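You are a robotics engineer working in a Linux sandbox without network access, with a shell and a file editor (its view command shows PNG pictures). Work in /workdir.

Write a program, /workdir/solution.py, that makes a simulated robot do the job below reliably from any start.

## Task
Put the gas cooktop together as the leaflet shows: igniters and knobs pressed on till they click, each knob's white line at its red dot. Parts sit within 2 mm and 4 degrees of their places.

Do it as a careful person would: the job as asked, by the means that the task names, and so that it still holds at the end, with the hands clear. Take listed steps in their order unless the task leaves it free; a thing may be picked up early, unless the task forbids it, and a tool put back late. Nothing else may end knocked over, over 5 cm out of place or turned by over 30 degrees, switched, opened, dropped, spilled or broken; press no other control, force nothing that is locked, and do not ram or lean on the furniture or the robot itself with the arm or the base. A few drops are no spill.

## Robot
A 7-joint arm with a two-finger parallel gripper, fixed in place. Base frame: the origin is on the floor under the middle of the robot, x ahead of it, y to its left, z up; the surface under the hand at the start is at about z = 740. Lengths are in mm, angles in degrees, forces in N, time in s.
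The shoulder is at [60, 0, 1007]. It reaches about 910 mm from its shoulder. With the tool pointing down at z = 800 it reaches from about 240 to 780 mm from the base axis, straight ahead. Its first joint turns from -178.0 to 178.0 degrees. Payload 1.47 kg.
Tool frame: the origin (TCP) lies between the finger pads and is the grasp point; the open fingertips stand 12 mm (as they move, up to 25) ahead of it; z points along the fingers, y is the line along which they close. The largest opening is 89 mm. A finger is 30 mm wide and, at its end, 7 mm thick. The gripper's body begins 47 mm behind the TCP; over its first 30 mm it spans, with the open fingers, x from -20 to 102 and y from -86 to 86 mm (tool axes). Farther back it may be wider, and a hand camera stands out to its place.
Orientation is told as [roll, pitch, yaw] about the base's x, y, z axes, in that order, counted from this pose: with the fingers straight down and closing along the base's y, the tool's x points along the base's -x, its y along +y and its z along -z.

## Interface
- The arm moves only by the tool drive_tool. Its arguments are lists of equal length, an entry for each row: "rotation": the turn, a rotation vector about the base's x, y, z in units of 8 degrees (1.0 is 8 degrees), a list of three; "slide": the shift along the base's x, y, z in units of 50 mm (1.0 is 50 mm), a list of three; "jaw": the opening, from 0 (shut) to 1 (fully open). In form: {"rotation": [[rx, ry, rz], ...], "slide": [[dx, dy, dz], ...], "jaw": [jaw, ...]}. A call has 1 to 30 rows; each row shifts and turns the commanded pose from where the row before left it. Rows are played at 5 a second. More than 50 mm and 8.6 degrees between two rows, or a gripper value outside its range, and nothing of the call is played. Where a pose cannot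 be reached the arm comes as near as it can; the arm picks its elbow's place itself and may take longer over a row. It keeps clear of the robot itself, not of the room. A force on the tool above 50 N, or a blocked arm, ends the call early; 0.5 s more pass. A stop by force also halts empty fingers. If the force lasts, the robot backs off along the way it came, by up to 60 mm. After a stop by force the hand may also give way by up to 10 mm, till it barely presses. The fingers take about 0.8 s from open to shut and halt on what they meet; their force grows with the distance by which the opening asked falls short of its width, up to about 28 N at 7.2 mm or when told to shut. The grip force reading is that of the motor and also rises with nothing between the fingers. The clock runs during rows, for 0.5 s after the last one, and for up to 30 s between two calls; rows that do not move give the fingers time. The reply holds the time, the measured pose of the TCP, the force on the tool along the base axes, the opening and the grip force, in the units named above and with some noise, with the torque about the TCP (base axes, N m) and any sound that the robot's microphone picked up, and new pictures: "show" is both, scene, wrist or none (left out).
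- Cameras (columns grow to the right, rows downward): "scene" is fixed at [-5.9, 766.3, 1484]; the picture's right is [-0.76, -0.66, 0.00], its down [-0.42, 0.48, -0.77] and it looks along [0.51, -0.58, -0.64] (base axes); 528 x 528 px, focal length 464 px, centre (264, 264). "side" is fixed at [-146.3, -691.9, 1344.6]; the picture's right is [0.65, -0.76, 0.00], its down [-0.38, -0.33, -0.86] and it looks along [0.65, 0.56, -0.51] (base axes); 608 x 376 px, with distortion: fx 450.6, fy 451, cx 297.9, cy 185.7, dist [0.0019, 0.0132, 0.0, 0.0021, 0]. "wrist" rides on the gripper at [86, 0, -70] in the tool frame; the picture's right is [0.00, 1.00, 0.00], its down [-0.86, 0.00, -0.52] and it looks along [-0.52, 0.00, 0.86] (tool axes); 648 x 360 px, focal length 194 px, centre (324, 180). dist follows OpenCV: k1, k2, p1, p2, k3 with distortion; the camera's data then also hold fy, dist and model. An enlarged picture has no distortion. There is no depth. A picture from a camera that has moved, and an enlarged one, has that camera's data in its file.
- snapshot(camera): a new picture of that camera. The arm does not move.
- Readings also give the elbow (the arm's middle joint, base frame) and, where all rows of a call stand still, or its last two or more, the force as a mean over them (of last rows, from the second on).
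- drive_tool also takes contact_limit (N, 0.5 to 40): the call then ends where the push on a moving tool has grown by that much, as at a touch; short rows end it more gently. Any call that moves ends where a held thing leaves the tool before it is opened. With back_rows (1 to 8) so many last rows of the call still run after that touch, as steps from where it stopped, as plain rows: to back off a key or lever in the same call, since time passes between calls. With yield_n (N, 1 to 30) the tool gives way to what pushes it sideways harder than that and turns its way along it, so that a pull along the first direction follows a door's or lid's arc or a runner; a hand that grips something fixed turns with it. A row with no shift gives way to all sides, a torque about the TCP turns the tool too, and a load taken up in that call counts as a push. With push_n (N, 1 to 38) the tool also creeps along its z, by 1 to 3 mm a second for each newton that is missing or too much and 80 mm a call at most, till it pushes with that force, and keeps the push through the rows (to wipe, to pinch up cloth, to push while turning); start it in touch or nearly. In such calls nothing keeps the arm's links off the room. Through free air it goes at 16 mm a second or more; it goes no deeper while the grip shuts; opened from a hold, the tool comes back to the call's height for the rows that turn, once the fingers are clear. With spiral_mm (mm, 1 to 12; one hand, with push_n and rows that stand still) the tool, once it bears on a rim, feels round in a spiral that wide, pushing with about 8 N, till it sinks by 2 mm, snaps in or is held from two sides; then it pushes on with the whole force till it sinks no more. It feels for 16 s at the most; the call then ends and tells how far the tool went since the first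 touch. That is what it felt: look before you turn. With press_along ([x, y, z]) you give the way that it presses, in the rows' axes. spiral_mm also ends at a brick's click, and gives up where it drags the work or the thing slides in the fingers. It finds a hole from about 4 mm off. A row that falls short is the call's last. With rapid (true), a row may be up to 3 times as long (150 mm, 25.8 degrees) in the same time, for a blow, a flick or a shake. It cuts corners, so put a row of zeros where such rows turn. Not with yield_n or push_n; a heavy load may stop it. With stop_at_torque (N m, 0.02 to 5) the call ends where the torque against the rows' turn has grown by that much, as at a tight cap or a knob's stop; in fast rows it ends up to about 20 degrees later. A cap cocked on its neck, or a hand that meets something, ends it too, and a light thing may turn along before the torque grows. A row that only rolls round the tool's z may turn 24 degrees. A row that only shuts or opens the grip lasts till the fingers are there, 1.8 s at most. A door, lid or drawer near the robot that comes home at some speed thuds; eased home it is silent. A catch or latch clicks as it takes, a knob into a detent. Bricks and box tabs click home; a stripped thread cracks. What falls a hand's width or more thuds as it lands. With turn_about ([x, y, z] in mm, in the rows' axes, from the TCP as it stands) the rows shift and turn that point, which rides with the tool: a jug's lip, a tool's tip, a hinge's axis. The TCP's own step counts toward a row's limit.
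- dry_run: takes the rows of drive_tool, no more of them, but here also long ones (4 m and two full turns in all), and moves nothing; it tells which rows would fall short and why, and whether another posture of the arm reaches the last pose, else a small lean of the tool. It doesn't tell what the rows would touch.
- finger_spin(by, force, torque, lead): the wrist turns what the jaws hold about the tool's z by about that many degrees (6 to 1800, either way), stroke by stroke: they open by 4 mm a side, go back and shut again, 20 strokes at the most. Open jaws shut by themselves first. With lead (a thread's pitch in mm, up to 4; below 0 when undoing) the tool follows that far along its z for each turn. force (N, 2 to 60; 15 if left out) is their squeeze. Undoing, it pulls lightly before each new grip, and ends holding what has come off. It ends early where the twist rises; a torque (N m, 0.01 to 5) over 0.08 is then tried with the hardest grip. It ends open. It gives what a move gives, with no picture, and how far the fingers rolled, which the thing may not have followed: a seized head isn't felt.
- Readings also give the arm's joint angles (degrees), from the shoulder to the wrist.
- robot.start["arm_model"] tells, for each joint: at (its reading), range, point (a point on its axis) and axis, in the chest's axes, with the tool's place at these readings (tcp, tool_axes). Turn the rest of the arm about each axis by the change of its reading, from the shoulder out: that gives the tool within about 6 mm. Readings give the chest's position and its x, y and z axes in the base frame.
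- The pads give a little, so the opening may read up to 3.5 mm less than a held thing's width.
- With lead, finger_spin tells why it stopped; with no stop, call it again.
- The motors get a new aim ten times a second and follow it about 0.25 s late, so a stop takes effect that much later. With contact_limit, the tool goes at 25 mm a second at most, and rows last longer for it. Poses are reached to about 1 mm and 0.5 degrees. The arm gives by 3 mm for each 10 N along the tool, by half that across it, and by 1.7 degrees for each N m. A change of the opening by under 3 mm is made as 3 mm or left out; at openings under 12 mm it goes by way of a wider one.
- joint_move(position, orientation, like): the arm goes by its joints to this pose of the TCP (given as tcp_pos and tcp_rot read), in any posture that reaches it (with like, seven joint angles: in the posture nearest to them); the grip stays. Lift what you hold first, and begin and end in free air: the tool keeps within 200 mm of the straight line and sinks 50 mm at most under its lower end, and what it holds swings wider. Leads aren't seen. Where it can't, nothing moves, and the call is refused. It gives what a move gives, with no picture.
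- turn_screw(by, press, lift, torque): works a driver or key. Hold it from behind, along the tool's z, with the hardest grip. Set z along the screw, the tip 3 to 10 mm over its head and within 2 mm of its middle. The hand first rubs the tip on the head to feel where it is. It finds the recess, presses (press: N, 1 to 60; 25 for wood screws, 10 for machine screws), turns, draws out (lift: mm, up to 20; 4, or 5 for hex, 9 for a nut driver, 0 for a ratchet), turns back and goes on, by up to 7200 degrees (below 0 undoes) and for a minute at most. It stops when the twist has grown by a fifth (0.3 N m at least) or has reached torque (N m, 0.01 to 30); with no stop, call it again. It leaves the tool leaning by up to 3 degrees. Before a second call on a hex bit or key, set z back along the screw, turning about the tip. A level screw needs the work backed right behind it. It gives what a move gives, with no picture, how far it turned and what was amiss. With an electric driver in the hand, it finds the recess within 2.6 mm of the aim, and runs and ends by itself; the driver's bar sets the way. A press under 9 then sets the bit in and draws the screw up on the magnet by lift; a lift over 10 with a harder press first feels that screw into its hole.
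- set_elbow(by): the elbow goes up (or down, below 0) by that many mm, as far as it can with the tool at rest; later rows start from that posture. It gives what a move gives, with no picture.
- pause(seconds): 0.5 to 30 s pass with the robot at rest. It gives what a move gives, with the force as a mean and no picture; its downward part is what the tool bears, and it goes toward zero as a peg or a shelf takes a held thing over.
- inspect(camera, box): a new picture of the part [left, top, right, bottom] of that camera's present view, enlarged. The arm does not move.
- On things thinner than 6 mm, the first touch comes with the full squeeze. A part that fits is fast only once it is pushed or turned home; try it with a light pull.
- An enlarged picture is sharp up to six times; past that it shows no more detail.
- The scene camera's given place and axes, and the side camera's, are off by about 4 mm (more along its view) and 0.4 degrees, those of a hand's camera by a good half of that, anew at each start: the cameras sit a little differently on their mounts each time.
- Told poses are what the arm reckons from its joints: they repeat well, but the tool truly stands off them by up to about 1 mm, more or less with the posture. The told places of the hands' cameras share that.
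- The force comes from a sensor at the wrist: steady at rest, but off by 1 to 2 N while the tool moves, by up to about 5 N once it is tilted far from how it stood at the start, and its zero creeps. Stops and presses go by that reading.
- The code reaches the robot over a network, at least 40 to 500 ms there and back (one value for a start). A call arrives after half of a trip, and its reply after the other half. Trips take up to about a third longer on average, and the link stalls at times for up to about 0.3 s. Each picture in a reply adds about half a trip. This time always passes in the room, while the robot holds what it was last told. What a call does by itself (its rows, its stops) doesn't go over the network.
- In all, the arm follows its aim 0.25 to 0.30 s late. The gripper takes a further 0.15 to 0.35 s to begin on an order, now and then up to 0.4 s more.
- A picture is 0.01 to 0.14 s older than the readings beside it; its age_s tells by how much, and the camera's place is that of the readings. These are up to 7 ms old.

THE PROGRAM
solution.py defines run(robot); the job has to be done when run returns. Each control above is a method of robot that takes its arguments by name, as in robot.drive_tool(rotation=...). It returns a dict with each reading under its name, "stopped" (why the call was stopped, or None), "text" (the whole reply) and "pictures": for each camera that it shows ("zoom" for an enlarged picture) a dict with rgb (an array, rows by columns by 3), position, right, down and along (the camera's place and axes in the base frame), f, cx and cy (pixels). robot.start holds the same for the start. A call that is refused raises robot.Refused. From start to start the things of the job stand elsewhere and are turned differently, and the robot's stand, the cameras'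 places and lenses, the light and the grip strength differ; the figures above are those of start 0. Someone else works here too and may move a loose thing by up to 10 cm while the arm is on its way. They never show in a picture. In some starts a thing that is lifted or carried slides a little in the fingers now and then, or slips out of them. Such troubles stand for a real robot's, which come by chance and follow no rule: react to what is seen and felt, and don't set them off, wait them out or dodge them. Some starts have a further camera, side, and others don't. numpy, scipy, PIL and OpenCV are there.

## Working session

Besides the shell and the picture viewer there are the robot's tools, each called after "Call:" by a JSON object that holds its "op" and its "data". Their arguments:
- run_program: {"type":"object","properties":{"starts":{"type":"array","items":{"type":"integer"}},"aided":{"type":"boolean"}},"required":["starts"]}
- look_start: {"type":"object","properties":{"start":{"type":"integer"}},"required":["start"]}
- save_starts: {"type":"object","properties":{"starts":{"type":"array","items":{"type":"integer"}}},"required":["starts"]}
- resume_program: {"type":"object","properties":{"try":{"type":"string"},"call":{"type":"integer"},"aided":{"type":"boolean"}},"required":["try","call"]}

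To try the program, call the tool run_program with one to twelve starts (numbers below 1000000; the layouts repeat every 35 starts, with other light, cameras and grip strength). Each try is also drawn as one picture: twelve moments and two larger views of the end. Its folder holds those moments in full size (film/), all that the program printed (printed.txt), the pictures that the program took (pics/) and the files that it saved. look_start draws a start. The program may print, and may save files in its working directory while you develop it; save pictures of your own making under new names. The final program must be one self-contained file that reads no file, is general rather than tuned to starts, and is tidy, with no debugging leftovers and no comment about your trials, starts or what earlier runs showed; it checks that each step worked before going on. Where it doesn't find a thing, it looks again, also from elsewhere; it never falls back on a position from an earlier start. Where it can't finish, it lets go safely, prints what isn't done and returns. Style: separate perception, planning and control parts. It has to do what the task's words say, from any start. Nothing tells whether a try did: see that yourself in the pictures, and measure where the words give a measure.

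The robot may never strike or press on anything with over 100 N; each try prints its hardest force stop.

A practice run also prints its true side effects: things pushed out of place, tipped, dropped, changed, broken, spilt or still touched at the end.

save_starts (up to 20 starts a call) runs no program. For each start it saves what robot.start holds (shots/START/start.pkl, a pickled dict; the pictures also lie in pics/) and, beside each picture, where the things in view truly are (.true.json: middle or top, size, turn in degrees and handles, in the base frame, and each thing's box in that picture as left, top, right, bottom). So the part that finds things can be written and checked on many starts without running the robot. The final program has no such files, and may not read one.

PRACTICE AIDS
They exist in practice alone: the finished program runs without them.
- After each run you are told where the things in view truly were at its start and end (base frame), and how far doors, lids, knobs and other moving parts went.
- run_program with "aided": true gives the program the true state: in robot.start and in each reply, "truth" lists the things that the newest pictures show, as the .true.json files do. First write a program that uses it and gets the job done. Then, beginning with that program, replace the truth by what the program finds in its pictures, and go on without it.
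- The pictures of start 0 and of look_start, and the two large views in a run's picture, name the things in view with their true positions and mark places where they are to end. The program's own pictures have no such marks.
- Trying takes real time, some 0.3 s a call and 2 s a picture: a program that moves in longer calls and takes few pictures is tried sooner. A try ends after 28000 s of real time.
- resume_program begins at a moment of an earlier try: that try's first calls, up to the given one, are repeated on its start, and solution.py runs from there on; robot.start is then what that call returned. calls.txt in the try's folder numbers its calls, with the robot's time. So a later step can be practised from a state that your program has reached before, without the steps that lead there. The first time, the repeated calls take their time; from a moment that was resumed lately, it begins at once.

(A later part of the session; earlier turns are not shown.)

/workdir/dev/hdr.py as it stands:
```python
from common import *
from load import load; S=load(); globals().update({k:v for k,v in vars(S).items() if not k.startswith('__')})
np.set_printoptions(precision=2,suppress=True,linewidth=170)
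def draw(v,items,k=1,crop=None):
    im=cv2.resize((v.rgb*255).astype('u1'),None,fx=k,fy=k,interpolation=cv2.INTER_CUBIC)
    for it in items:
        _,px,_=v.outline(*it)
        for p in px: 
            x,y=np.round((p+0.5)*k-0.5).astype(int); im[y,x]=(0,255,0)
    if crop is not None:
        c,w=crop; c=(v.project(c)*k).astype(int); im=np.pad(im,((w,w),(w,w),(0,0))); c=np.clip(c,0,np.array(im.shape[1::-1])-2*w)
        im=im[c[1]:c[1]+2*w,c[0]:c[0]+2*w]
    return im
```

```bash
cd /workdir; cat src/46_parts.py; cat dev/xr.py dev/x8.py dev/dbg.py build.sh
```

```text
# ----------------------------------------------------------------------------
# Perception: the parts
# ----------------------------------------------------------------------------

@dataclass(eq=False)
class Thing:
    """A thing of a kind in a frame; `match` tells how well the pictures bore that out."""

    kind: Kind
    frame: np.ndarray
    match: float = 1.0

    @property
    def body(self):
        return self.kind.shape, self.frame

    @property
    def middle(self):
        return apply(self.frame, self.kind.shape.middle)

    @property
    def lies(self):
        """Whether it is an igniter on its side."""
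        return self.kind is IGNITER and is_lying(self.frame)

    @property
    def stands(self):
        """Whether it is an igniter on its plug."""
        return self.kind is IGNITER and lean_of(self.frame) < 45

    @property
    def evidence(self):
        """The length of its edges that was confirmed, less that which was not."""
        shape = self.kind.shape
        return len(shape.edges(shape.middle + [100, 50, 400])[0]) * shape.step * (self.match - 0.45)

    @property
    def believable(self):
        if self.kind is IGNITER:
            return self.match > (0.66 if self.lies else 0.58)
        return self.match > (0.54 if self.kind.part in (HOLDER, *CAPS.values()) else 0.62)

    def gap_to(self, other):
        """About how much free room there is between two things, seen from above."""
        return flat_distance(self.middle, other.middle) - self.kind.shape.radius - other.kind.shape.radius

    def is_same(self, other):
        return self.kind is other.kind and np.linalg.norm(self.middle - other.middle) < 7

    def overlaps(self, other):
        if np.linalg.norm(self.middle - other.middle) > self.kind.shape.radius + other.kind.shape.radius:
            return False
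        if self.is_same(other):
            return True
        small, large = sorted((self, other), key=lambda thing: thing.kind.shape.radius)
        if large.kind is HOLDER and small.stands:
            return False
        if large.kind.rings and abs(small.middle[2] - large.middle[2]) < 15:
            if flat_distance(small.middle, large.middle) < large.kind.rings[0][0]:
                return True
        skin = apply(inverse(large.frame) @ small.frame, small.kind.shape.skin)
        return (large.kind.shape.distance(skin, 2.0) < -0.5).mean() > 0.12


def lying(middle, plug_heading):
    """The frame of an igniter that lies with the middle of its ceramic at a point."""
    return upright(middle, plug_heading) @ pose((0, 0, 0), turn([0, -90, 0])) @ pose((0, 0, -CERAMIC_MIDDLE))


def is_lying(frame):
    return 45 < lean_of(frame) < 135


def colour_fit(views, kind, frame, in_front=()):
    """1 where a thing shows its colour, 0 where it shows another, and in between where glare hides it."""
    colours = np.concatenate([view.colours(apply(frame, kind.face), in_front) for view in views])
    if len(colours) < len(kind.face) / 4:
        return 0.0
    red, green, blue = np.median(colours, 0) + 0.02
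    light, green, blue = max(red, green, blue), green / red, blue / red
    if light > 0.8 and blue > 0.5:
        return {"white": 1.0, "wood": 1.0, "metal": 0.95, "brass": 0.9, "dark": 0.9}.get(kind.colour, 0.0)
    return float({"black": light < 0.5 and blue > 0.62,
                  "dark": light < 0.8 and blue > 0.62,
                  "metal": light > 0.2 and blue > 0.56 and green < 1.2,
                  "white": light > 0.25 and blue > 0.5 and green < 1.2,
                  "brass": blue < 0.52 and green > 0.56,
                  "wood": blue < 0.85 and 0.68 < green < 1,
                  "red": green < 0.58}[kind.colour])


def rated(views, kind, frame, in_front):
    """A thing in a frame, with how well the pictures bear it out."""
    return Thing(kind, frame, edge_match(views, kind.shape, frame, in_front) * colour_fit(views, kind, frame, in_front))


def share_seen(view, shape, frame, in_front=()):
    edges = shape.edges(apply(inverse(frame), view.eye))[0]
    return len(view.outline(shape, frame, in_front)[0]) / max(1, len(edges))


def turns_to_mark(views, kind, frame):
    """The turns of a frame about its z at which the part's mark stands out, the clearest first."""
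    frames = [frame @ upright((0, 0, 0), yaw) for yaw in np.arange(0, 360, 1.5)]
    contrast = np.zeros(len(frames))
    for view in views:
        pixels = [view.project(np.array([apply(f, points) for f in frames])) for points in kind.mark]
        left_in, left_out, right_in, right_out = (sample(view.soft, p).mean(1) for p in pixels)
        contrast += ((left_in - left_out) * (right_in - right_out)).sum(1) * view.shows(np.hstack(pixels)).all(1)
    peaks = (contrast == ndimage.maximum_filter1d(contrast, 15, mode="wrap")) & (contrast >= 0.4 * contrast.max())
    return [frames[i] for i in np.argsort(-contrast)[:60] if peaks[i]][:3] or [frame]


def best_turned(plan, score_at, yaws, least, apart, count):
    """The places and yaws at which a pattern scores best."""
    scores = np.array([score_at(turn(yaw * UP)) for yaw in yaws])
    return [(plan.places[cell], yaws[scores[(slice(None), *cell)].argmax()])
            for cell in plan.peaks(scores.max(0), least, apart, count)]


def round_guesses(plan, view, kind, floor):
    scores = np.mean([plan.rings(view, radius, floor + height) for radius, height in kind.rings], 0)
    return [pose([*plan.places[cell], floor]) for cell in plan.peaks(scores, 0.3, 8, kind.count + 5)]


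def support_guesses(plan, view, kind, floor):
    image, shown = plan.lay(view, view.soft.max(2), floor + 26)
    around = cv2.morphologyEx(image, cv2.MORPH_CLOSE, np.ones((2 * round(8 / plan.step) + 1,) * 2))
    bars = shown * np.clip(4 * (1 - image / (around + 1e-3)), 0, 1)
    found = best_turned(plan, lambda rotation: correlate(bars, plan.kernel(SQUARE @ rotation.T, 1.0).real),
                        np.arange(0, 90, 2.5), 0.4, 30, 3)
    return [upright([*place, floor], yaw) for place, yaw in found]


def holder_guesses(plan, view, kind, floor):
    grain = plan.grain(view, floor + 18.5)
    points, tangents = kind.shape.edges(1000 * UP)
    found = best_turned(plan, lambda rotation: plan.match(grain, points @ rotation.T, tangents @ rotation.T),
                        np.arange(0, 180, 4.0), 0.35, 20, 3)
    return [upright([*place, floor], yaw) for place, yaw in found]


def igniter_guesses(plan, view, kind, floor):
    white, shown = plan.lay(view, view.soft.min(2), floor + 5)
    shown = ndimage.binary_erosion(shown, iterations=round(6 / plan.step))
    bands = [grid(7, plan.step, (1, 0, 0), (0, 0.3, 0)) + [0, y, 0] for y in (0, -8, 8)]

    def contrast(rotation):
        on, left, right = (correlate(white, plan.kernel(band @ rotation.T, 1.0).real) for band in bands)
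        return (on - np.maximum(left, right)) * shown

    found = best_turned(plan, contrast, np.arange(0, 180, 15.0), 0.03, 8, 8)
    return [lying([*place, floor + 4.5], yaw) for place, yaw in found]


def guesses(view, kind, floor, allowed):
    """Rough frames at which a kind of thing may rest on a level floor."""
    pixel = float(view.pixel_size(view.on_plane(view.size / 2, floor)))
    plan = Plan([view], floor, max(pixel, 1.5 if kind in (SUPPORT, HOLDER) else 0.8), allowed)
    guess = {SUPPORT: support_guesses, HOLDER: holder_guesses, IGNITER: igniter_guesses}.get(kind, round_guesses)
    return guess(plan, view, kind, floor)


def fit_lying_igniter(views, frame, in_front=()):
    middle, plug_heading = apply(frame, (0, 0, CERAMIC_MIDDLE)), heading(-frame[:3, 2])
    tries = [best_shift(views, IGNITER.shape, lying(middle, plug_heading + flip + twist), grid(3.5, 0.5), in_front)
             for flip in (0, 180) for twist in (0, -7, 7, -14, 14)]
    tries.sort(key=lambda f: -edge_match(views, IGNITER.shape, f, in_front))
    fits = [fit(views, IGNITER.shape, f, SLIDE_TURN, (0.8, 0.5, 0.4), in_front, pivot=(0, 0, CERAMIC_MIDDLE))
            for f in tries[:3]]
    return max(fits, key=lambda f: edge_match(views, IGNITER.shape, f, in_front))


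def fit_resting(views, kind, frame, in_front=(), turn_known=False):
    """A thing drawn onto the pictures from a rough frame, sliding and turning only as a thing at rest can."""
    if kind is IGNITER and is_lying(frame):
        frame = fit_lying_igniter(views, frame, in_front)
    else:
        if kind.mark and not turn_known:
            frame = turns_to_mark(views, kind, frame)[0]
        frame = best_shift(views, kind.shape, frame, grid(3, 0.6), in_front)
        starts = turns_to_mark(views, kind, frame) if kind.mark else []
        fits = [fit(views, kind.shape, start, SLIDE_TURN if kind.period else SLIDE, (2, 1.2, 0.8, 0.5), in_front)
                for start in ([frame] if turn_known or not starts else []) + starts]
        frame = max(fits, key=lambda f: edge_match(views, kind.shape, f, in_front) + 0.015 * (f is fits[0]))
    return rated(views, kind, frame, in_front)


def igniters_in_holder(view, holder):
    """The igniters that stand in the holder: an empty hole shows as a dark spot."""
    wood, found = view.colours(apply(holder.frame, HOLDER.face), ()), []
    for hole in HOLES:
        igniter = Thing(IGNITER, holder.frame @ pose(hole - PLUG_LENGTH * UP), 0.7)
        spot = view.colours(apply(holder.frame, hole + annulus(0.5, 2, 0)), ())
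        if len(wood) and len(spot) and np.percentile(spot.max(1), 20) > 0.43 * np.median(wood.max(1)):
            found.append(igniter)
    return found


TILTS = [turn(angle * towards(side)) for angle, count in ((0, 1), (13, 6), (26, 10), (39, 12), (52, 12))
         for side in np.arange(count) * 360 / count]


def tilted_guesses(view, kind, point):
    """Rough frames of a round part that may lie aslant, with its middle near a point and about as high."""
    step = max(float(view.pixel_size(point)), kind.rings[0][0] / 22)
    plan = Plan([view], point[2], step, lambda places: np.linalg.norm(places - point, axis=-1) < 110)
    grain, (points, tangents) = plan.grain(view, point[2]), Wire(kind.rings).outline
    frames, scores = [pose(point, rotation) @ pose(-kind.shape.middle) for rotation in TILTS], []
    for frame in frames:
        here, ahead = view.on_plane(view.project(apply(frame, [points, points + 0.1 * tangents])), point[2])
        scores.append(plan.match(grain, here - point, ahead - here))
    scores = np.array(scores)
    return [shifted(frames[tilt], np.r_[plan.places[cell] - point[:2], 0])
            for cell in plan.peaks(scores.max(0), 0.25, 5, 5) for tilt in np.argsort(-scores[(slice(None), *cell)])[:3]]


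def triangulate(views, shape, middle, frame):
    """A frame guessed in the first of two views, slid along its line of sight and drawn onto both."""
    ray = unit(apply(frame, middle) - views[0].eye)
    frame = best_shift(views[1:], shape, frame, ticks(-25 * ray, 25 * ray, 1))
    return fit(views, shape, frame, ANYWHERE, (4, 3, 2, 1.2), pivot=middle)


def fit_aslant(views, kind, frame, in_front, turn_known=False):
    """A thing drawn onto two pictures, at whatever height and slant."""
    starts = turns_to_mark(views, kind, frame) if kind.mark and not turn_known else [frame]
    fits = [fit(views, kind.shape, start, ANYWHERE, (2, 1.2, 0.8, 0.5), in_front, pivot=kind.shape.middle)
            for start in starts]
    return max((rated(views, kind, f, in_front) for f in fits), key=lambda thing: thing.match)


def is_at(thing, goal):
    """Whether a thing stands in a frame, as nearly as pictures can tell."""
    off, period = inverse(goal) @ thing.frame, thing.kind.period
    return (np.hypot(*off[:2, 3]) < 2.6 and abs(off[2, 3]) < 2.2 and lean_of(off) < 4
            and (not period or abs(wrap(yaw_of(off), period)) < 3))


def base_turn(view, base, in_front):
    """How far a fitted burner base has turned from its frame; zero unless its notch clearly shows so."""
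    shape, angles = base.kind.shape, ticks(-6, 6, 0.5)
    frame = fit([view], shape, base.frame, SLIDE, (1.5, 1, 0.6), in_front)
    matches = np.array([edge_match([view], shape, frame @ upright((0, 0, 0), angle), in_front) for angle in angles])
    return angles[(matches + 0.05 * (angles == 0)).argmax()]


def fit_held(view, kind, frame, opening):
    """A held part drawn onto a picture: it may have slid along the pads and tipped between them.

    One picture hardly tells the distance, so that is left as it was unless a change fits clearly better.
    """
    shape, in_front = kind.shape, [(hand_shape(round(opening)), view.tool)]
    across = view.tool[:3, 1]
    sideways = unit(np.cross(across, apply(frame, shape.middle) - view.eye))
    depth = np.cross(sideways, across)
    axes = np.c_[sideways, across, frame[:3, 2] if kind.period else depth]
    spin = (5,) if (kind.period and kind is not KNOB) or kind is IGNITER else ()
    start = best_shift([view], shape, frame, grid(5, 0.4, sideways, 0.25 * across), in_front)
    found = fit([view], shape, start, (0, 1) + spin, (1.2, 0.8, 0.5, 0.4), in_front, axes, shape.middle)
    steady = Thing(kind, found, edge_match([view], shape, found, in_front))
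    if kind is IGNITER:
        #DBG say('  held',f'{steady.match:.2f}',np.round(np.kron(np.eye(2),axes.T)@change_between(frame,steady.frame),1))
        return steady
    pads = apply(inverse(frame) @ view.tool, between_pads(opening))
    angles = ticks(-49.5, 49.5, 4.5) if kind.swing else ticks(-18, 18, 4.5)
    tipped = [moved(frame, np.r_[0, 0, 0, angle * across], pads) for angle in angles]
    starts = sorted((best_shift([view], shape, start, grid(9, 0.75, sideways, depth), in_front) for start in tipped),
                    key=lambda start: -edge_match([view], shape, start, in_front))
    fits = [fit([view], shape, start, (0, 1, 2, 4) + spin, (1.2, 0.8, 0.5, 0.4), in_front, axes, shape.middle)
            for start in starts[:3] + [found]]
    slid = max((Thing(kind, f, edge_match([view], shape, f, in_front)) for f in fits), key=lambda thing: thing.match)
    #DBG say('  held', *[f'{t.match:.2f} {np.round(np.kron(np.eye(2),np.array([np.cross(across,UP),across,UP]))@change_between(frame,t.frame),1)}' for t in (steady,slid)])
    return slid if slid.match > steady.match + 0.05 else steady




def resumed(robot, runname, call, start):
    S = pickle.load(open(f'/workdir/runs/{runname}/shots.pkl', 'rb')); d = [s for s in S if s['call'] == call][0]
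    st = dict(pickle.load(open(f'/workdir/shots/{start}/start.pkl', 'rb'))); st.update({k: v for k, v in robot.start.items() if k != 'pictures'})
    c = Counted(robot); c.start = st
    arm = Arm(c); arm.mount = d['mount']
    KN = {k.name: k for k in KINDS}
    W = World(d['cooktop']); W.fitted = [Thing(KN[n], f) for n, f in d['fitted']]; W.loose = [Thing(KN[n], f, m) for n, f, m in d['loose']]
    f = Fitter(arm, W)
    if d['load']: f.load = Thing(KN[d['load'][0]], d['load'][1]); arm.jaw = 0
    return f, arm, W
def truths(robot, *names):
    r = robot.snapshot(camera='scene')
    r2 = robot.snapshot(camera='wrist')
    print([{k: v for k, v in t.items() if k not in ('box', 'size')} for t in r.get('truth', []) + r2.get('truth', []) if any(n in t['name'] for n in names)])


def run(robot):
    f, arm, W = resumed(robot, '045_start36', 156, 1)
    STEPS[:] = [s for s in STEPS if s[0] is IGNITER]
    f.install()
    f.stand_clear()


import pickle, time
np.set_printoptions(precision=2, suppress=True, linewidth=200)
KEYS = {'stopped','clock','tcp_pos','tcp_rot','contact_force','wrist_torque','gripper_width','gripper_force','joint angles','elbow','chest position','chest axes','text','pictures','arm_model','truth','mean force','stops so far',"joints allow a turn about the tool's z of"}
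SHOTS = []
ONLY = []
SKEW = []
DROP = 0.0
import random
RNG = random.Random()
FUSE = [None]
CALLS = [0]
def say(*a):
    with open('out.txt', 'a') as f: f.write(f'{CALLS[0]:3d} ' + ' '.join(map(str, a)) + '\n')
def extra(reply):
    e = {k: reply[k] for k in set(reply) - KEYS if not k.startswith('stopped in row')}
    if e: say('    extra', e)
def keep(arm, view):
    import sys
    fr = sys._getframe(2); tag = fr.f_code.co_name + '<' + fr.f_back.f_code.co_name
    w = fr.f_locals.get('self'); load = getattr(w, 'load', None); world = getattr(w, 'world', None)
    SHOTS.append(dict(call=CALLS[0], tag=tag, tool=arm.tool.copy(), opening=arm.opening, mount=arm.mount.copy(),
                      load=load and (load.kind.name, load.frame.copy()), cooktop=world and world.cooktop.copy(),
                      fitted=world and [(t.kind.name, t.frame.copy()) for t in world.fitted],
                      loose=world and [(t.kind.name, t.frame.copy(), t.match) for t in world.loose]))
    pickle.dump(SHOTS, open('shots.pkl', 'wb'))
def inject(w):
    FUSE[0] = RNG.randint(3, 24) if RNG.random() < DROP else None
class Counted:
    def __init__(s, r): s.r = r; s.start = r.start; s.Refused = r.Refused
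    def __getattr__(s, n):
        f = getattr(s.r, n)
        def g(**k):
            CALLS[0] += 1
            if n == 'drive_tool' and FUSE[0] is not None:
                if 'contact_limit' in k: FUSE[0] = None
                elif FUSE[0] < len(k['jaw']):
                    i = FUSE[0]; FUSE[0] = None; m = min(len(k['jaw']), i + 4); pad = i + 4 - m if i < 26 else 0
                    r = f(slide=k['slide'][:m] + [[0, 0, 0]] * pad, rotation=k['rotation'][:m] + [[0, 0, 0]] * pad, jaw=k['jaw'][:i] + [1.0] * (m - i + pad))
                    r['stopped'] = 'INJECTED: the held thing left the tool'; return r
                else: FUSE[0] -= len(k['jaw'])
            return f(**k)
        return g
_run = run
def run(robot):
    t = time.process_time()
    RNG.seed(str(robot.start['tcp_pos']))
    if ONLY: STEPS[:] = [s for s in STEPS if s[0] in ONLY]
    _run(Counted(robot))
    say('END cpu', round(time.process_time() - t))
#!/bin/bash
# usage: build.sh [final]
cd /workdir
if [ "$1" = final ]; then cat src/*.py | grep -v '^ *#DBG ' > solution.py
else (cat src/*.py | sed 's/^\( *\)#DBG /\1/'; cat dev/dbg.py) > solution.py; fi
python -c "import ast;ast.parse(open('solution.py').read())"
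```

```bash
cd /workdir; ls runs | tail -30; cat runs/077_start164/printed.txt; sed -n 262,310p runs/077_start164/calls.txt | cut -c1-220
```

```text
069_start150
069_start151
069_start152
069_start153
074_start148
074_start154
074_start155
074_start156
074_start157
074_start158
074_start159
074_start160
074_start161
074_start162
074_start163
074_start175
075_start159
076_start159
077_start164
077_start165
077_start166
077_start167
077_start168
077_start169
077_start170
077_start171
077_start172
077_start173
077_start174
077_start176
igniter: it does not lie as it was laid
small burner cap: the small burner crown is no longer there to bear it
small burner crown: it has slid too far in the fingers
small burner crown: it slipped out of the fingers
small burner crown: it does not show in the fingers
small burner crown: it slipped out of the fingers
small burner crown: it slipped out of the fingers
small burner crown: the arm did not get where it was sent
small burner crown: the arm did not get where it was sent
small burner crown: the arm did not get where it was sent
Stopped: no small burner crown is to be seen. Not fitted: small burner crown, small burner cap.
262 584.8 s inspect
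263 585.7 s snapshot
264 587.8 s drive_tool
265 591.4 s drive_tool
266 593.7 s drive_tool
267 596.1 s drive_tool
268 597.6 s pause
269 598.1 s inspect
270 601.0 s drive_tool
271 602.8 s joint_move
272 605.6 s drive_tool
273 607.1 s pause
274 607.6 s inspect
275 611.0 s drive_tool
276 612.7 s pause
277 613.2 s inspect
278 615.2 s drive_tool
279 618.9 s drive_tool
280 621.4 s drive_tool
281 624.0 s drive_tool
282 629.6 s drive_tool
283 631.3 s drive_tool
284 632.8 s pause
285 633.2 s inspect
286 634.1 s snapshot
287 636.2 s drive_tool
288 638.6 s drive_tool
289 640.8 s drive_tool
290 643.1 s drive_tool
291 644.3 s drive_tool
292 646.5 s drive_tool
293 648.7 s drive_tool
294 649.9 s drive_tool
295 652.1 s drive_tool
296 653.4 s drive_tool
297 655.8 s drive_tool
298 658.0 s drive_tool
299 660.4 s drive_tool
300 661.9 s pause
301 662.4 s inspect
302 666.2 s drive_tool
303 667.7 s pause
304 668.3 s inspect
305 672.8 s drive_tool
306 674.4 s joint_move
307 676.1 s joint_move
308 677.6 s pause
309 678.1 s inspect
310 680.1 s drive_tool
```

```bash
cd /workdir; cat src/10_geometry.py src/40_view.py src/42_fit.py; cat dev/range.py dev/picmap.py
```

```text
"""Puts the gas cooktop together in the leaflet's order: igniters, burner bases, crowns and caps,
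then knob seals, collars and knobs, and last the pan supports.

Perception draws models of the cooktop and its parts onto the edges in the hand camera's pictures.
Planning chooses grips, places and routes that keep clear of all that was seen.
Control takes each part, lines it up by sight, seats it by touch, and checks it by its click or by a picture.
After a setback the part is looked for afresh and gets another go.
"""

import collections
import contextlib
import functools
import itertools
import math
from dataclasses import dataclass, replace

import cv2
import numpy as np
from scipy import ndimage, optimize
from scipy.spatial.transform import Rotation


# ----------------------------------------------------------------------------
# Geometry (mm and degrees; a pose is a 4 x 4 matrix)
# ----------------------------------------------------------------------------

UP = np.array([0.0, 0.0, 1.0])
FINGERS_DOWN = np.diag([-1.0, 1.0, -1.0])


def unit(v):
    return v / (np.linalg.norm(v, axis=-1, keepdims=True) + 1e-12)


def wrap(angle, period=360.0):
    return (angle + period / 2) % period - period / 2


def heading(v):
    return math.degrees(math.atan2(v[1], v[0]))


def towards(angle):
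    return np.array([math.cos(math.radians(angle)), math.sin(math.radians(angle)), 0.0])


def turn(rotation_vector):
    return cv2.Rodrigues(np.radians(np.asarray(rotation_vector, float)))[0]


def turn_between(start, end):
    """The rotation vector that takes one orientation to another."""
    return Rotation.from_matrix(end @ start.T).as_rotvec(degrees=True)


def pose(position, rotation=np.eye(3)):
    matrix = np.eye(4)
    matrix[:3, :3], matrix[:3, 3] = rotation, position
    return matrix


def upright(position, yaw=0.0):
    return pose(position, turn(yaw * UP))


def shifted(frame, offset):
    return pose(frame[:3, 3] + offset, frame[:3, :3])


def inverse(frame):
    return pose(-frame[:3, :3].T @ frame[:3, 3], frame[:3, :3].T)


def apply(frame, points):
    return np.asarray(points, float) @ frame[:3, :3].T + frame[:3, 3]


def yaw_of(frame):
    return heading(frame[:3, 0])


def lean_of(frame):
    return math.degrees(math.acos(np.clip(frame[2, 2], -1, 1)))


def flat_distance(a, b):
    return float(np.hypot(*(np.asarray(a)[:2] - np.asarray(b)[:2])))


def moved(frame, change, pivot=(0, 0, 0)):
    """A frame after a shift and a turn (six numbers, base axes) about a point of its own."""
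    rotation = turn(change[3:]) @ frame[:3, :3]
    return pose(apply(frame, pivot) + change[:3] - rotation @ np.asarray(pivot, float), rotation)


def change_between(start, end):
    return np.r_[end[:3, 3] - start[:3, 3], turn_between(start[:3, :3], end[:3, :3])]


def hand_down(camera_side, lean=0.0):
    """Fingers down, the camera towards a heading; a positive lean raises the camera."""
    return turn((camera_side + 180) * UP) @ turn([0, lean, 0]) @ FINGERS_DOWN


# ----------------------------------------------------------------------------
# Perception: pictures, and fitting shapes to the edges in them
# ----------------------------------------------------------------------------

def sample(image, pixels):
    """Bilinear values of an image at an array of (column, row) places."""
    flat = np.asarray(pixels, np.float32).reshape(-1, 2)
    width = 1024
    padded = np.zeros((max(1, -(-len(flat) // width)) * width, 2), np.float32)
    padded[:len(flat)] = flat
    values = cv2.remap(image, padded.reshape(-1, width, 2), None, cv2.INTER_LINEAR)
    return values.reshape(len(padded), -1)[:len(flat)].reshape(np.shape(pixels)[:-1] + image.shape[2:])


def slopes(image):
    return cv2.Scharr(image, cv2.CV_32F, 1, 0) / 32, cv2.Scharr(image, cv2.CV_32F, 0, 1) / 32


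def told_camera(picture):
    axes = np.array([picture["right"], picture["down"], picture["along"]], float).T
    return pose(picture["position"], Rotation.from_matrix(axes).as_matrix())


class View:
    """A picture from the hand's camera. `mount` is the camera's pose in the frame of the tool."""

    EDGE_HALF = 0.015

    def __init__(self, picture, tool, mount):
        self.tool = tool
        self.focal = float(picture["f"])
        self.centre = np.array([picture["cx"], picture["cy"]], float) - 0.5
        self.rgb = np.asarray(picture["rgb"], np.float32) / 255
        self.size = np.array(self.rgb.shape[1::-1])
        self.masked = np.zeros(self.rgb.shape[:2], np.float32)
        self.soft = cv2.GaussianBlur(np.sqrt(self.rgb + 0.02), (0, 0), 0.7)
        self.slopes = slopes(self.soft)
        self.remount(mount)

    def remount(self, mount):
        self.frame = self.tool @ mount
        self.back = inverse(self.frame)
        self.eye = self.frame[:3, 3]

    def project(self, points):
        local = apply(self.back, points)
        return self.centre + self.focal * local[..., :2] / np.maximum(local[..., 2:], 1e-3)

    def pixel_size(self, points):
        return np.abs(apply(self.back, points)[..., 2]) / self.focal

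    def on_plane(self, pixels, height):
        rays = np.concatenate([(pixels - self.centre) / self.focal, np.ones(np.shape(pixels)[:-1] + (1,))], -1)
        rays = rays @ self.frame[:3, :3].T
        return self.eye + rays * ((height - self.eye[2]) / rays[..., 2:])

    def mask(self, shape, frame):
        """Leave out the part of the picture that a near thing covers."""
        for skin in shape.skins:
            points = apply(frame, skin)
            points = points[apply(self.back, points)[:, 2] > 34]
            if len(points) > 2:
                hull = cv2.convexHull(np.round(self.project(points)).astype(np.int32))
                cv2.fillConvexPoly(self.masked, hull, 1)
                cv2.polylines(self.masked, [hull], True, 1, round(self.focal / 40))

    def shows(self, pixels):
        inside = ((pixels > 2) & (pixels < self.size - 3)).all(-1)
        return inside & (sample(self.masked, np.clip(pixels, -9, 9999)) == 0)

    def sees(self, points, in_front):
        """Which points are in the picture, with none of some bodies before them."""
        seen = self.shows(self.project(points))
        for shape, frame in in_front:
            back = inverse(frame)
            seen &= ~shape.hides(apply(back, points), apply(back, self.eye))
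        return seen

    def colours(self, points, in_front):
        return sample(self.rgb, self.project(points[self.sees(points, in_front)]))

    def edge_strength(self, pixels, normals):
        """How much the picture changes across, rather than along, an edge."""
        gx, gy = (sample(slope, pixels) for slope in self.slopes)
        nx, ny = normals[..., :1], normals[..., 1:]
        across = np.linalg.norm(gx * nx + gy * ny, axis=-1)
        along = np.linalg.norm(gy * nx - gx * ny, axis=-1)
        return np.maximum(across - along, 0)

    def edge_score(self, pixels, normals):
        strength = self.edge_strength(pixels, normals)
        return strength ** 2 / (strength ** 2 + self.EDGE_HALF ** 2)

    def crispness(self, pixels, normals):
        """Like edge_score, but a mere shading, which is as strong beside the edge, counts for nothing."""
        offsets = np.array([-3.5, -0.7, 0, 0.7, 3.5])
        strength = self.edge_strength(pixels[:, None] + offsets[:, None] * normals[:, None], normals[:, None])
        crest = np.maximum(strength[:, 1:4].max(1) - strength[:, [0, 4]].min(1), 0)
        return crest ** 2 / (crest ** 2 + (0.8 * self.EDGE_HALF) ** 2)

    def outline(self, shape, frame, in_front=()):
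        """A shape's visible edge points (own frame), with their pixels and normals in the picture."""
        points, tangents = shape.edges(apply(inverse(frame), self.eye))
        seen = self.sees(apply(frame, points), in_front)
        points, tangents = points[seen], tangents[seen]
        pixels = self.project(apply(frame, points))
        along = self.project(apply(frame, points + 0.1 * tangents)) - pixels
        return points, pixels, unit(along @ [[0, 1], [-1, 0]])

    def nearest_edges(self, pixels, normals, reach):
        """For each pixel, the offset along its normal to the likeliest edge, and that edge's weight."""
        offsets = np.arange(-math.ceil(reach) - 1, math.ceil(reach) + 1.01, 0.5)
        strength = self.edge_strength(pixels[:, None] + offsets[:, None] * normals[:, None], normals[:, None])
        strength = ndimage.gaussian_filter1d(strength, 0.8, axis=1)
        before, here, after = strength[:, :-2], strength[:, 1:-1], strength[:, 2:]
        weight = here ** 2 / (here ** 2 + self.EDGE_HALF ** 2) * ((here >= before) & (here > after))
        best = (weight * np.exp(-(offsets[1:-1] / reach) ** 2)).argmax(1)
        pick = np.arange(len(pixels)), best
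        bend = before[pick] - 2 * here[pick] + after[pick]
        fine = np.clip(0.25 * (before[pick] - after[pick]) / np.minimum(bend, -1e-9), -0.25, 0.25)
        return offsets[1:-1][best] + fine, weight[pick]


def robust_step(rows, misses, weights, scale, prior):
    """Reweighted least squares for rows @ step = misses; `prior` holds each unknown near zero."""
    step = np.zeros(rows.shape[1])
    for _ in range(4):
        weight = weights / (1 + ((misses - rows @ step) / scale) ** 2)
        step = np.linalg.solve(rows.T @ (rows * weight[:, None]) + np.diag(prior), rows.T @ (weight * misses))
    return step


SLIDE, SLIDE_TURN, ANYWHERE = (0, 1), (0, 1, 5), (0, 1, 2, 3, 4, 5)


def edge_match(views, shape, frame, in_front=()):
    """The share of a shape's visible edges that the pictures confirm (0 to 1)."""
    scores = []
    for view in views:
        _, pixels, normals = view.outline(shape, frame, in_front)
        scores.append(view.crispness(pixels, normals))
    scores = np.concatenate(scores)
    return float(scores.sum() / (len(scores) + 5))


def best_shift(views, shape, frame, shifts, in_front=()):
    """The frame moved by that one of the shifts at which its edges show best."""
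    total = np.zeros(len(shifts))
    for view in views:
        points, _, normals = view.outline(shape, frame, in_front)
        every = max(1, len(points) // 200)
        pixels = view.project(apply(frame, points[::every]) + shifts[:, None])
        total += (view.edge_score(pixels, normals[::every]) * view.shows(pixels)).sum(1) * every
    return shifted(frame, shifts[total.argmax()])


def fit(views, shape, frame, free=SLIDE, reaches=(1.2, 0.8, 0.5, 0.4), in_front=(), axes=np.eye(3), pivot=(0, 0, 0)):
    """Draw a shape onto the nearest edges. `free` numbers the shifts and turns along `axes` that may change."""
    changes = np.kron(np.eye(2), axes.T)[list(free)]
    for reach in reaches:
        rows, misses, weights = [], [], []
        for view in views:
            points, pixels, normals = view.outline(shape, frame, in_front)
            if len(points) < 6:
                continue
            span = max(1.2, reach / float(np.median(view.pixel_size(apply(frame, points)))))
            offsets, weight = view.nearest_edges(pixels, normals, span)
            nudged = [view.project(apply(moved(frame, 0.01 * change, pivot), points)) for change in changes]
            rows.append(np.stack([((n - pixels) * normals).sum(1) * 100 for n in nudged], 1) / span)
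            misses.append(offsets / span)
            weights.append(weight)
        if not rows:
            break
        step = robust_step(*map(np.concatenate, (rows, misses, weights)), 0.35, np.full(len(changes), 0.3))
        frame = moved(frame, step @ changes, pivot)
    return frame


import sys,glob,numpy as np,cv2,os
from PIL import Image
r,a,b=sys.argv[1],int(sys.argv[2]),int(sys.argv[3])
fs=[f for f in sorted(glob.glob(f'/workdir/runs/{r}/pics/*.png')) if a<=int(os.path.basename(f)[:3])<=b]
ims=[]
for f in fs:
    im=cv2.resize(np.array(Image.open(f).convert('RGB')),(405,225),interpolation=cv2.INTER_AREA)
    cv2.putText(im,os.path.basename(f)[:-4],(4,16),0,0.55,(255,255,0),2)
    ims.append(im)
while len(ims)%4: ims.append(np.zeros_like(ims[0]))
Image.fromarray(np.vstack([np.hstack(ims[i:i+4]) for i in range(0,len(ims),4)])).save('/tmp/a.png')
print(len(fs))
import glob,os,sys
r='/workdir/runs/'+sys.argv[1]
pics=[os.path.basename(f) for f in sorted(glob.glob(r+'/pics/*.png'),key=lambda f:int(os.path.basename(f).split('_')[0])) if not os.path.basename(f).startswith('000')]
calls=[l.split() for l in open(r+'/calls.txt')]
shots=[c for c in calls if c[3] in('inspect','snapshot')]
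a,b=int(sys.argv[2]),int(sys.argv[3])
print(' '.join(f"{p.split('_')[0]}=c{c[0]}@{float(c[1]):.0f}" for p,c in zip(pics,shots) if a<=int(p.split('_')[0])<=b))
```

```bash
cd /workdir; ls runs/077_start164 | head -20; ls runs/077_start164/pics | wc -l; python dev/picmap.py 077_start164 280 380; python dev/range.py 077_start164 285 370; cat dev/probe_stub.py
```

```text
calls.txt
film
film.png
pics
printed.txt
solution.py
400
284=c239@537 285=c240@538 291=c246@551 297=c251@560 300=c254@565 308=c262@585 309=c263@586 316=c269@598 321=c274@608 324=c277@613 333=c285@633 334=c286@634 350=c301@662 353=c304@668 358=c309@678 367=c317@698 368=c318@699 374=c324@714 378=c328@721
16
def run(robot):
    print({k: v for k, v in robot.start.items() if k in ('stopped', 'clock', 'tcp_pos', 'tcp_rot', 'contact_force', 'gripper_width', 'heard', 'joint angles')})
```

View /tmp/a.png

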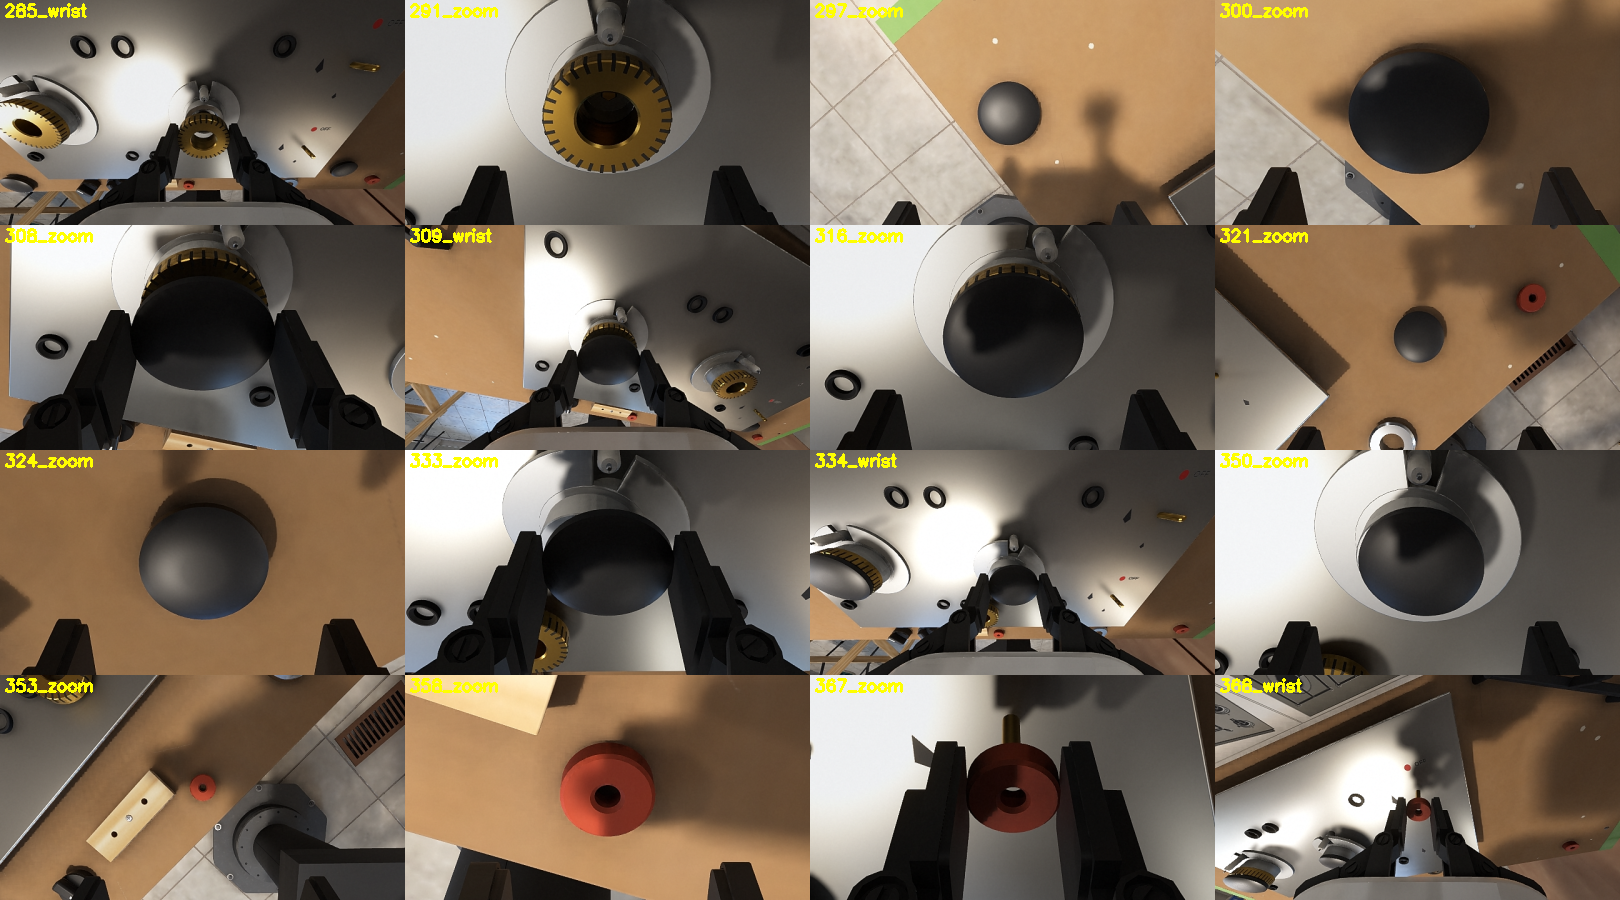

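```bash
cd /workdir; cp dev/probe_stub.py solution.py
```

```text
(no output)
```

Call:
{"op": "resume_program", "data": {"try": "077_start164", "call": 288}}

```text
start 164: the program ran to its end; ended at 637 s after 0 calls; force stops 0; side effects: ck lid1 is still touched; picture: runs/078_start164/film.png
truly, at the start (base frame, mm): large burner base middle [648.0, -62.0, 749.0], turned 169.0 degrees; large burner crown middle [760.0, 21.0, 749.0], turned 26.0 degrees; large burner cap middle [567.0, 70.0, 747.0], turned -84.0 degrees; pan support middle [807.0, -193.0, 766.0], turned -162.0 degrees; knob seal middle [267.0, -212.0, 744.0], turned 89.0 degrees; knob collar middle [187.0, -334.0, 745.0], turned -55.0 degrees; small burner base middle [112.0, -599.0, 749.0], turned -133.0 degrees; small burner crown middle [37.0, -660.0, 749.0], turned -101.0 degrees; small burner cap middle [68.0, -505.0, 747.0], turned -124.0 degrees; pan support middle [284.0, -781.0, 766.0], turned -161.0 degrees; knob seal middle [-41.0, -545.0, 744.0], turned 144.0 degrees; knob collar middle [96.0, -389.0, 745.0], turned 106.0 degrees; igniter middle [349.0, -209.0, 744.0], turned 40.0 degrees; burner knob middle [442.0, -48.0, 753.0], turned -109.0 degrees; igniter middle [346.0, -138.0, 744.0], turned 50.0 degrees; burner knob middle [403.0, -107.0, 753.0], turned 50.0 degrees
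truly, at the end (base frame, mm): large burner base middle [539.0, -268.0, 788.0], turned -135.0 degrees; large burner crown middle [539.0, -268.0, 799.0], turned -5.0 degrees; large burner cap middle [539.0, -267.0, 809.0], turned -114.0 degrees; pan support middle [807.0, -193.0, 766.0], turned -162.0 degrees; knob seal middle [267.0, -212.0, 744.0], turned 89.0 degrees; knob collar middle [187.0, -334.0, 745.0], turned -55.0 degrees; small burner base middle [405.0, -402.0, 788.0], turned -135.0 degrees; small burner crown middle [405.0, -401.0, 799.0], turned -51.0 degrees; small burner cap middle [405.0, -401.0, 809.0], turned -84.0 degrees; pan support middle [284.0, -781.0, 766.0], turned -161.0 degrees; knob seal middle [-41.0, -545.0, 744.0], turned 144.0 degrees; knob collar middle [96.0, -389.0, 745.0], turned 106.0 degrees; igniter middle [429.0, -426.0, 795.0], turned -143.0 degrees; burner knob middle [442.0, -48.0, 753.0], turned -109.0 degrees; igniter middle [567.0, -296.0, 795.0], turned 42.0 degrees; burner knob middle [403.0, -107.0, 753.0], turned 50.0 degrees
{'stopped': "stopped in row 13: the force on the tool changed by as much as was asked; the commanded pose now lies on the row's line, as far along as the tool got", 'clock': 636.9, 'tcp_pos': [406.0, -401.7, 830.4], 'tcp_rot': [0.1, 0.2, 135.1], 'contact_force': [-0.4, 0.2, 1.0], 'gripper_width': 49.5, 'joint angles': [-46.9, 21.1, -2.5, 113.3, 1.2, 45.4, -5.2]}
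```

```bash
cd /workdir; ./build.sh final; python - <<'E'
from PIL import Image
import numpy as np
r='runs/077_start164/pics/'
ims=[np.array(Image.open(r+n).convert('RGB').resize((810,450))) for n in ('291_zoom.png','333_zoom.png','350_zoom.png','334_wrist.png')]
Image.fromarray(np.vstack([np.hstack(ims[:2]),np.hstack(ims[2:])])).save('/tmp/a.png')
E
cat runs/077_start164/pics/333_zoom.json; cat runs/077_start164/pics/350_zoom.json;  cat runs/077_start164/pics/291_zoom.json
```

```text
{"position": [467.6, -463.8, 913.1], "right": [-0.7093, -0.705, 0.0025], "down": [-0.6026, 0.6082, 0.5166], "along": [-0.3657, 0.3649, -0.8563], "f": 508.0, "cx": 320.1, "cy": 84.2, "age_s": 0.041}{"position": [465.0, -461.7, 955.6], "right": [-0.7097, -0.7045, 0.0052], "down": [-0.6033, 0.6115, 0.512], "along": [-0.3639, 0.3602, -0.859], "f": 683.5, "cx": 325.8, "cy": 208.2, "age_s": 0.027}{"position": [467.7, -462.3, 945.5], "right": [-0.7093, -0.7049, 0.0055], "down": [-0.6019, 0.6097, 0.5157], "along": [-0.3668, 0.3625, -0.8568], "f": 667.5, "cx": 320.6, "cy": 200.7, "age_s": 0.046}
```

View /tmp/a.png

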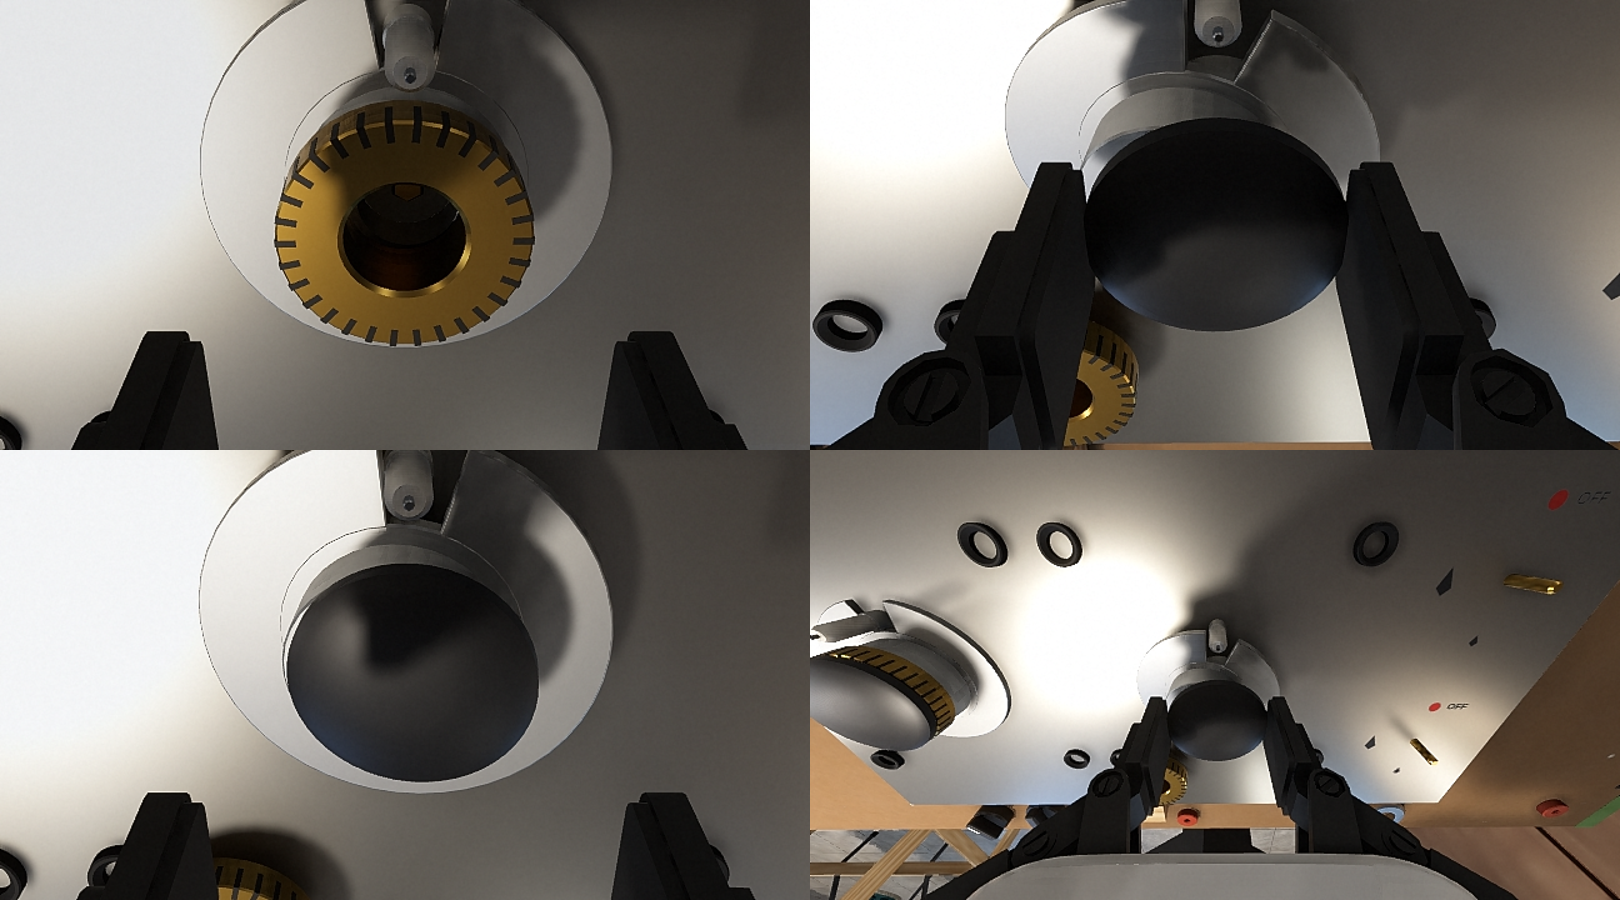

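```bash
cd /workdir; ls runs/*/shots.pkl | wc -l; ls runs/*/shots.pkl | tail -50 | tr '\n' ' '; cat dev/sh.py; cat src/20_solids.py | sed -n 130,202p
```

```text
103
runs/032_start33/shots.pkl runs/032_start34/shots.pkl runs/032_start4/shots.pkl runs/032_start7/shots.pkl runs/034_start33/shots.pkl runs/035_start33/shots.pkl runs/036_start3/shots.pkl runs/036_start32/shots.pkl runs/036_start33/shots.pkl runs/036_start34/shots.pkl runs/036_start5/shots.pkl runs/036_start6/shots.pkl runs/036_start8/shots.pkl runs/036_start9/shots.pkl runs/037_start6/shots.pkl runs/038_start2/shots.pkl runs/038_start6/shots.pkl runs/039_start6/shots.pkl runs/040_start6/shots.pkl runs/042_start8/shots.pkl runs/043_start10/shots.pkl runs/043_start11/shots.pkl runs/043_start12/shots.pkl runs/043_start14/shots.pkl runs/043_start15/shots.pkl runs/043_start16/shots.pkl runs/043_start17/shots.pkl runs/043_start18/shots.pkl runs/044_start54/shots.pkl runs/044_start55/shots.pkl runs/044_start56/shots.pkl runs/044_start57/shots.pkl runs/044_start58/shots.pkl runs/044_start59/shots.pkl runs/044_start60/shots.pkl runs/044_start61/shots.pkl runs/045_start35/shots.pkl runs/045_start36/shots.pkl runs/045_start37/shots.pkl runs/045_start62/shots.pkl runs/045_start63/shots.pkl runs/045_start64/shots.pkl runs/045_start65/shots.pkl runs/045_start66/shots.pkl runs/046_start36/shots.pkl runs/047_start36/shots.pkl runs/062_start118/shots.pkl runs/062_start121/shots.pkl runs/062_start122/shots.pkl runs/062_start127/shots.pkl from hdr import *
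import os,sys
KN={k.name:k for k in KINDS}
def shots(run):
    path=f'/workdir/runs/{run}'
    L=pickle.load(open(path+'/shots.pkl','rb'))
    fs=[f for f in sorted(glob.glob(path+'/pics/*.png')) if not os.path.basename(f).startswith('000')]
    fs=fs[len(fs)-len(L):] if len(fs)>=len(L) else fs
    out={}
    for f,d in zip(fs,L):
        d['file']=f; out[d['call']]=d
    return out
def view(d,mask=True):
    p=loadpic(d['file']); v=View(p,told_camera(p) if abs(d['mount'][0,3])<40 else d['tool'],d['mount'])
    if mask: v.mask(hand_shape(round(d['opening'])),d['tool'])
    return v
def world(d):
    W=World(d['cooktop']); W.fitted=[Thing(KN[n],f) for n,f in d['fitted']]; W.loose=[Thing(KN[n],f,m) for n,f,m in d['loose']]; return W
def overlay(d,after=None,k=1):
    v=view(d,False); items=[]; e=after or d
    if e['cooktop'] is not None:
        items=[b for b in world(e).bodies() if b[0] is not LEAFLET]
    if e['load']: items.append((KN[e['load'][0]].shape,d['tool']@e['load'][1]))
    im=draw(v,items,k); cv2.putText(im,f"{d['call']} {d['tag']}",(4,14),0,0.45,(255,255,0),1); return im
if __name__=='__main__':
    S_=shots(sys.argv[1])
    if len(sys.argv)==2:
        print(' | '.join(f"{c} {d['tag']}" for c,d in S_.items()))
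    else:
        cs=list(S_); ims=[]
        for a in sys.argv[2:]:
            raw=a.endswith('r'); nxt=a.endswith('n'); c=int(a.rstrip('rn')); d=S_[c]
            ims.append((view(d).rgb*255).astype('u1') if raw else overlay(d,S_[cs[cs.index(c)+1]] if nxt else None))
        sheet(ims,2,'/tmp/a.png')
    def __init__(self, corners=None, at=(0, 0, 0), radius=0.0):
        self.corners, self.at, self.radius = corners, np.array(at, float), radius

    def distance(self, points):
        return np.full(points.shape[:-1], np.inf)

    def skin(self, spacing):
        return NO_POINTS

    def edges(self, eye, step):
        if self.corners is None:
            points, tangents = circle_edge(self.radius, 0, step)
        else:
            ends = zip(self.corners, self.corners[1:] + self.corners[:1])
            points, tangents = joined([line_edge((*a, 0), (*b, 0), step / 2) for a, b in ends])
        return points + self.at, tangents


class Wire:
    """Bare circles, given as (radius, height): the outline of a round thing whose turn is not known."""

    def __init__(self, rings):
        self.outline = joined([circle_edge(radius, height, 1) for radius, height in rings])

    def edges(self, eye):
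        return self.outline


class Shape:
    """A rigid thing made of solids. `step` spaces its edge points and `spacing` the points of its skin."""

    MARCH = np.r_[np.arange(0.3, 3, 0.3), np.arange(3, 12, 0.75), np.arange(12, 60, 2)]

    def __init__(self, solids, step=1.0, spacing=4.0):
        self.solids, self.step = solids, step
        self.skins = [solid.skin(spacing) for solid in solids]
        self.skin = np.concatenate(self.skins)
        self.bounds = [(solid, skin.min(0) - 1, skin.max(0) + 1)
                       for solid, skin in zip(solids, self.skins) if len(skin)]
        self.middle = (self.skin.min(0) + self.skin.max(0)) / 2
        self.radius = np.linalg.norm(self.skin - self.middle, axis=1).max()
        self._seen_from = None, None

    def distance(self, points, cap=20.0):
        """How far each point is from the shape (below zero inside it), up to `cap`."""
        distance = np.full(len(points), float(cap))
        for solid, low, high in self.bounds:
            near = ((points > low - cap) & (points < high + cap)).all(1)
            if near.any():
                distance[near] = np.minimum(distance[near], solid.distance(points[near]))
        return distance

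    def hides(self, points, eye):
        rays = unit(eye - points)
        ends = points + self.MARCH[-1] * rays
        hidden = np.zeros(len(points), bool)
        for solid, low, high in self.bounds:
            near = ~hidden & ((np.maximum(points, ends) > low) & (np.minimum(points, ends) < high)).all(1)
            if near.any():
                steps = points[near, None] + self.MARCH[:, None] * rays[near, None]
                hidden[near] = (solid.distance(steps) < -0.05).any(1)
        return hidden

    def edges(self, eye):
        last_eye, last_edges = self._seen_from
        if last_eye is not None and np.linalg.norm(eye - last_eye) < 0.01 * np.linalg.norm(eye):
            return last_edges
        points, tangents = joined([solid.edges(eye, self.step) for solid in self.solids])
        seen = ~self.hides(points, eye)
        self._seen_from = eye, (points[seen], tangents[seen])
        return points[seen], tangents[seen]
```

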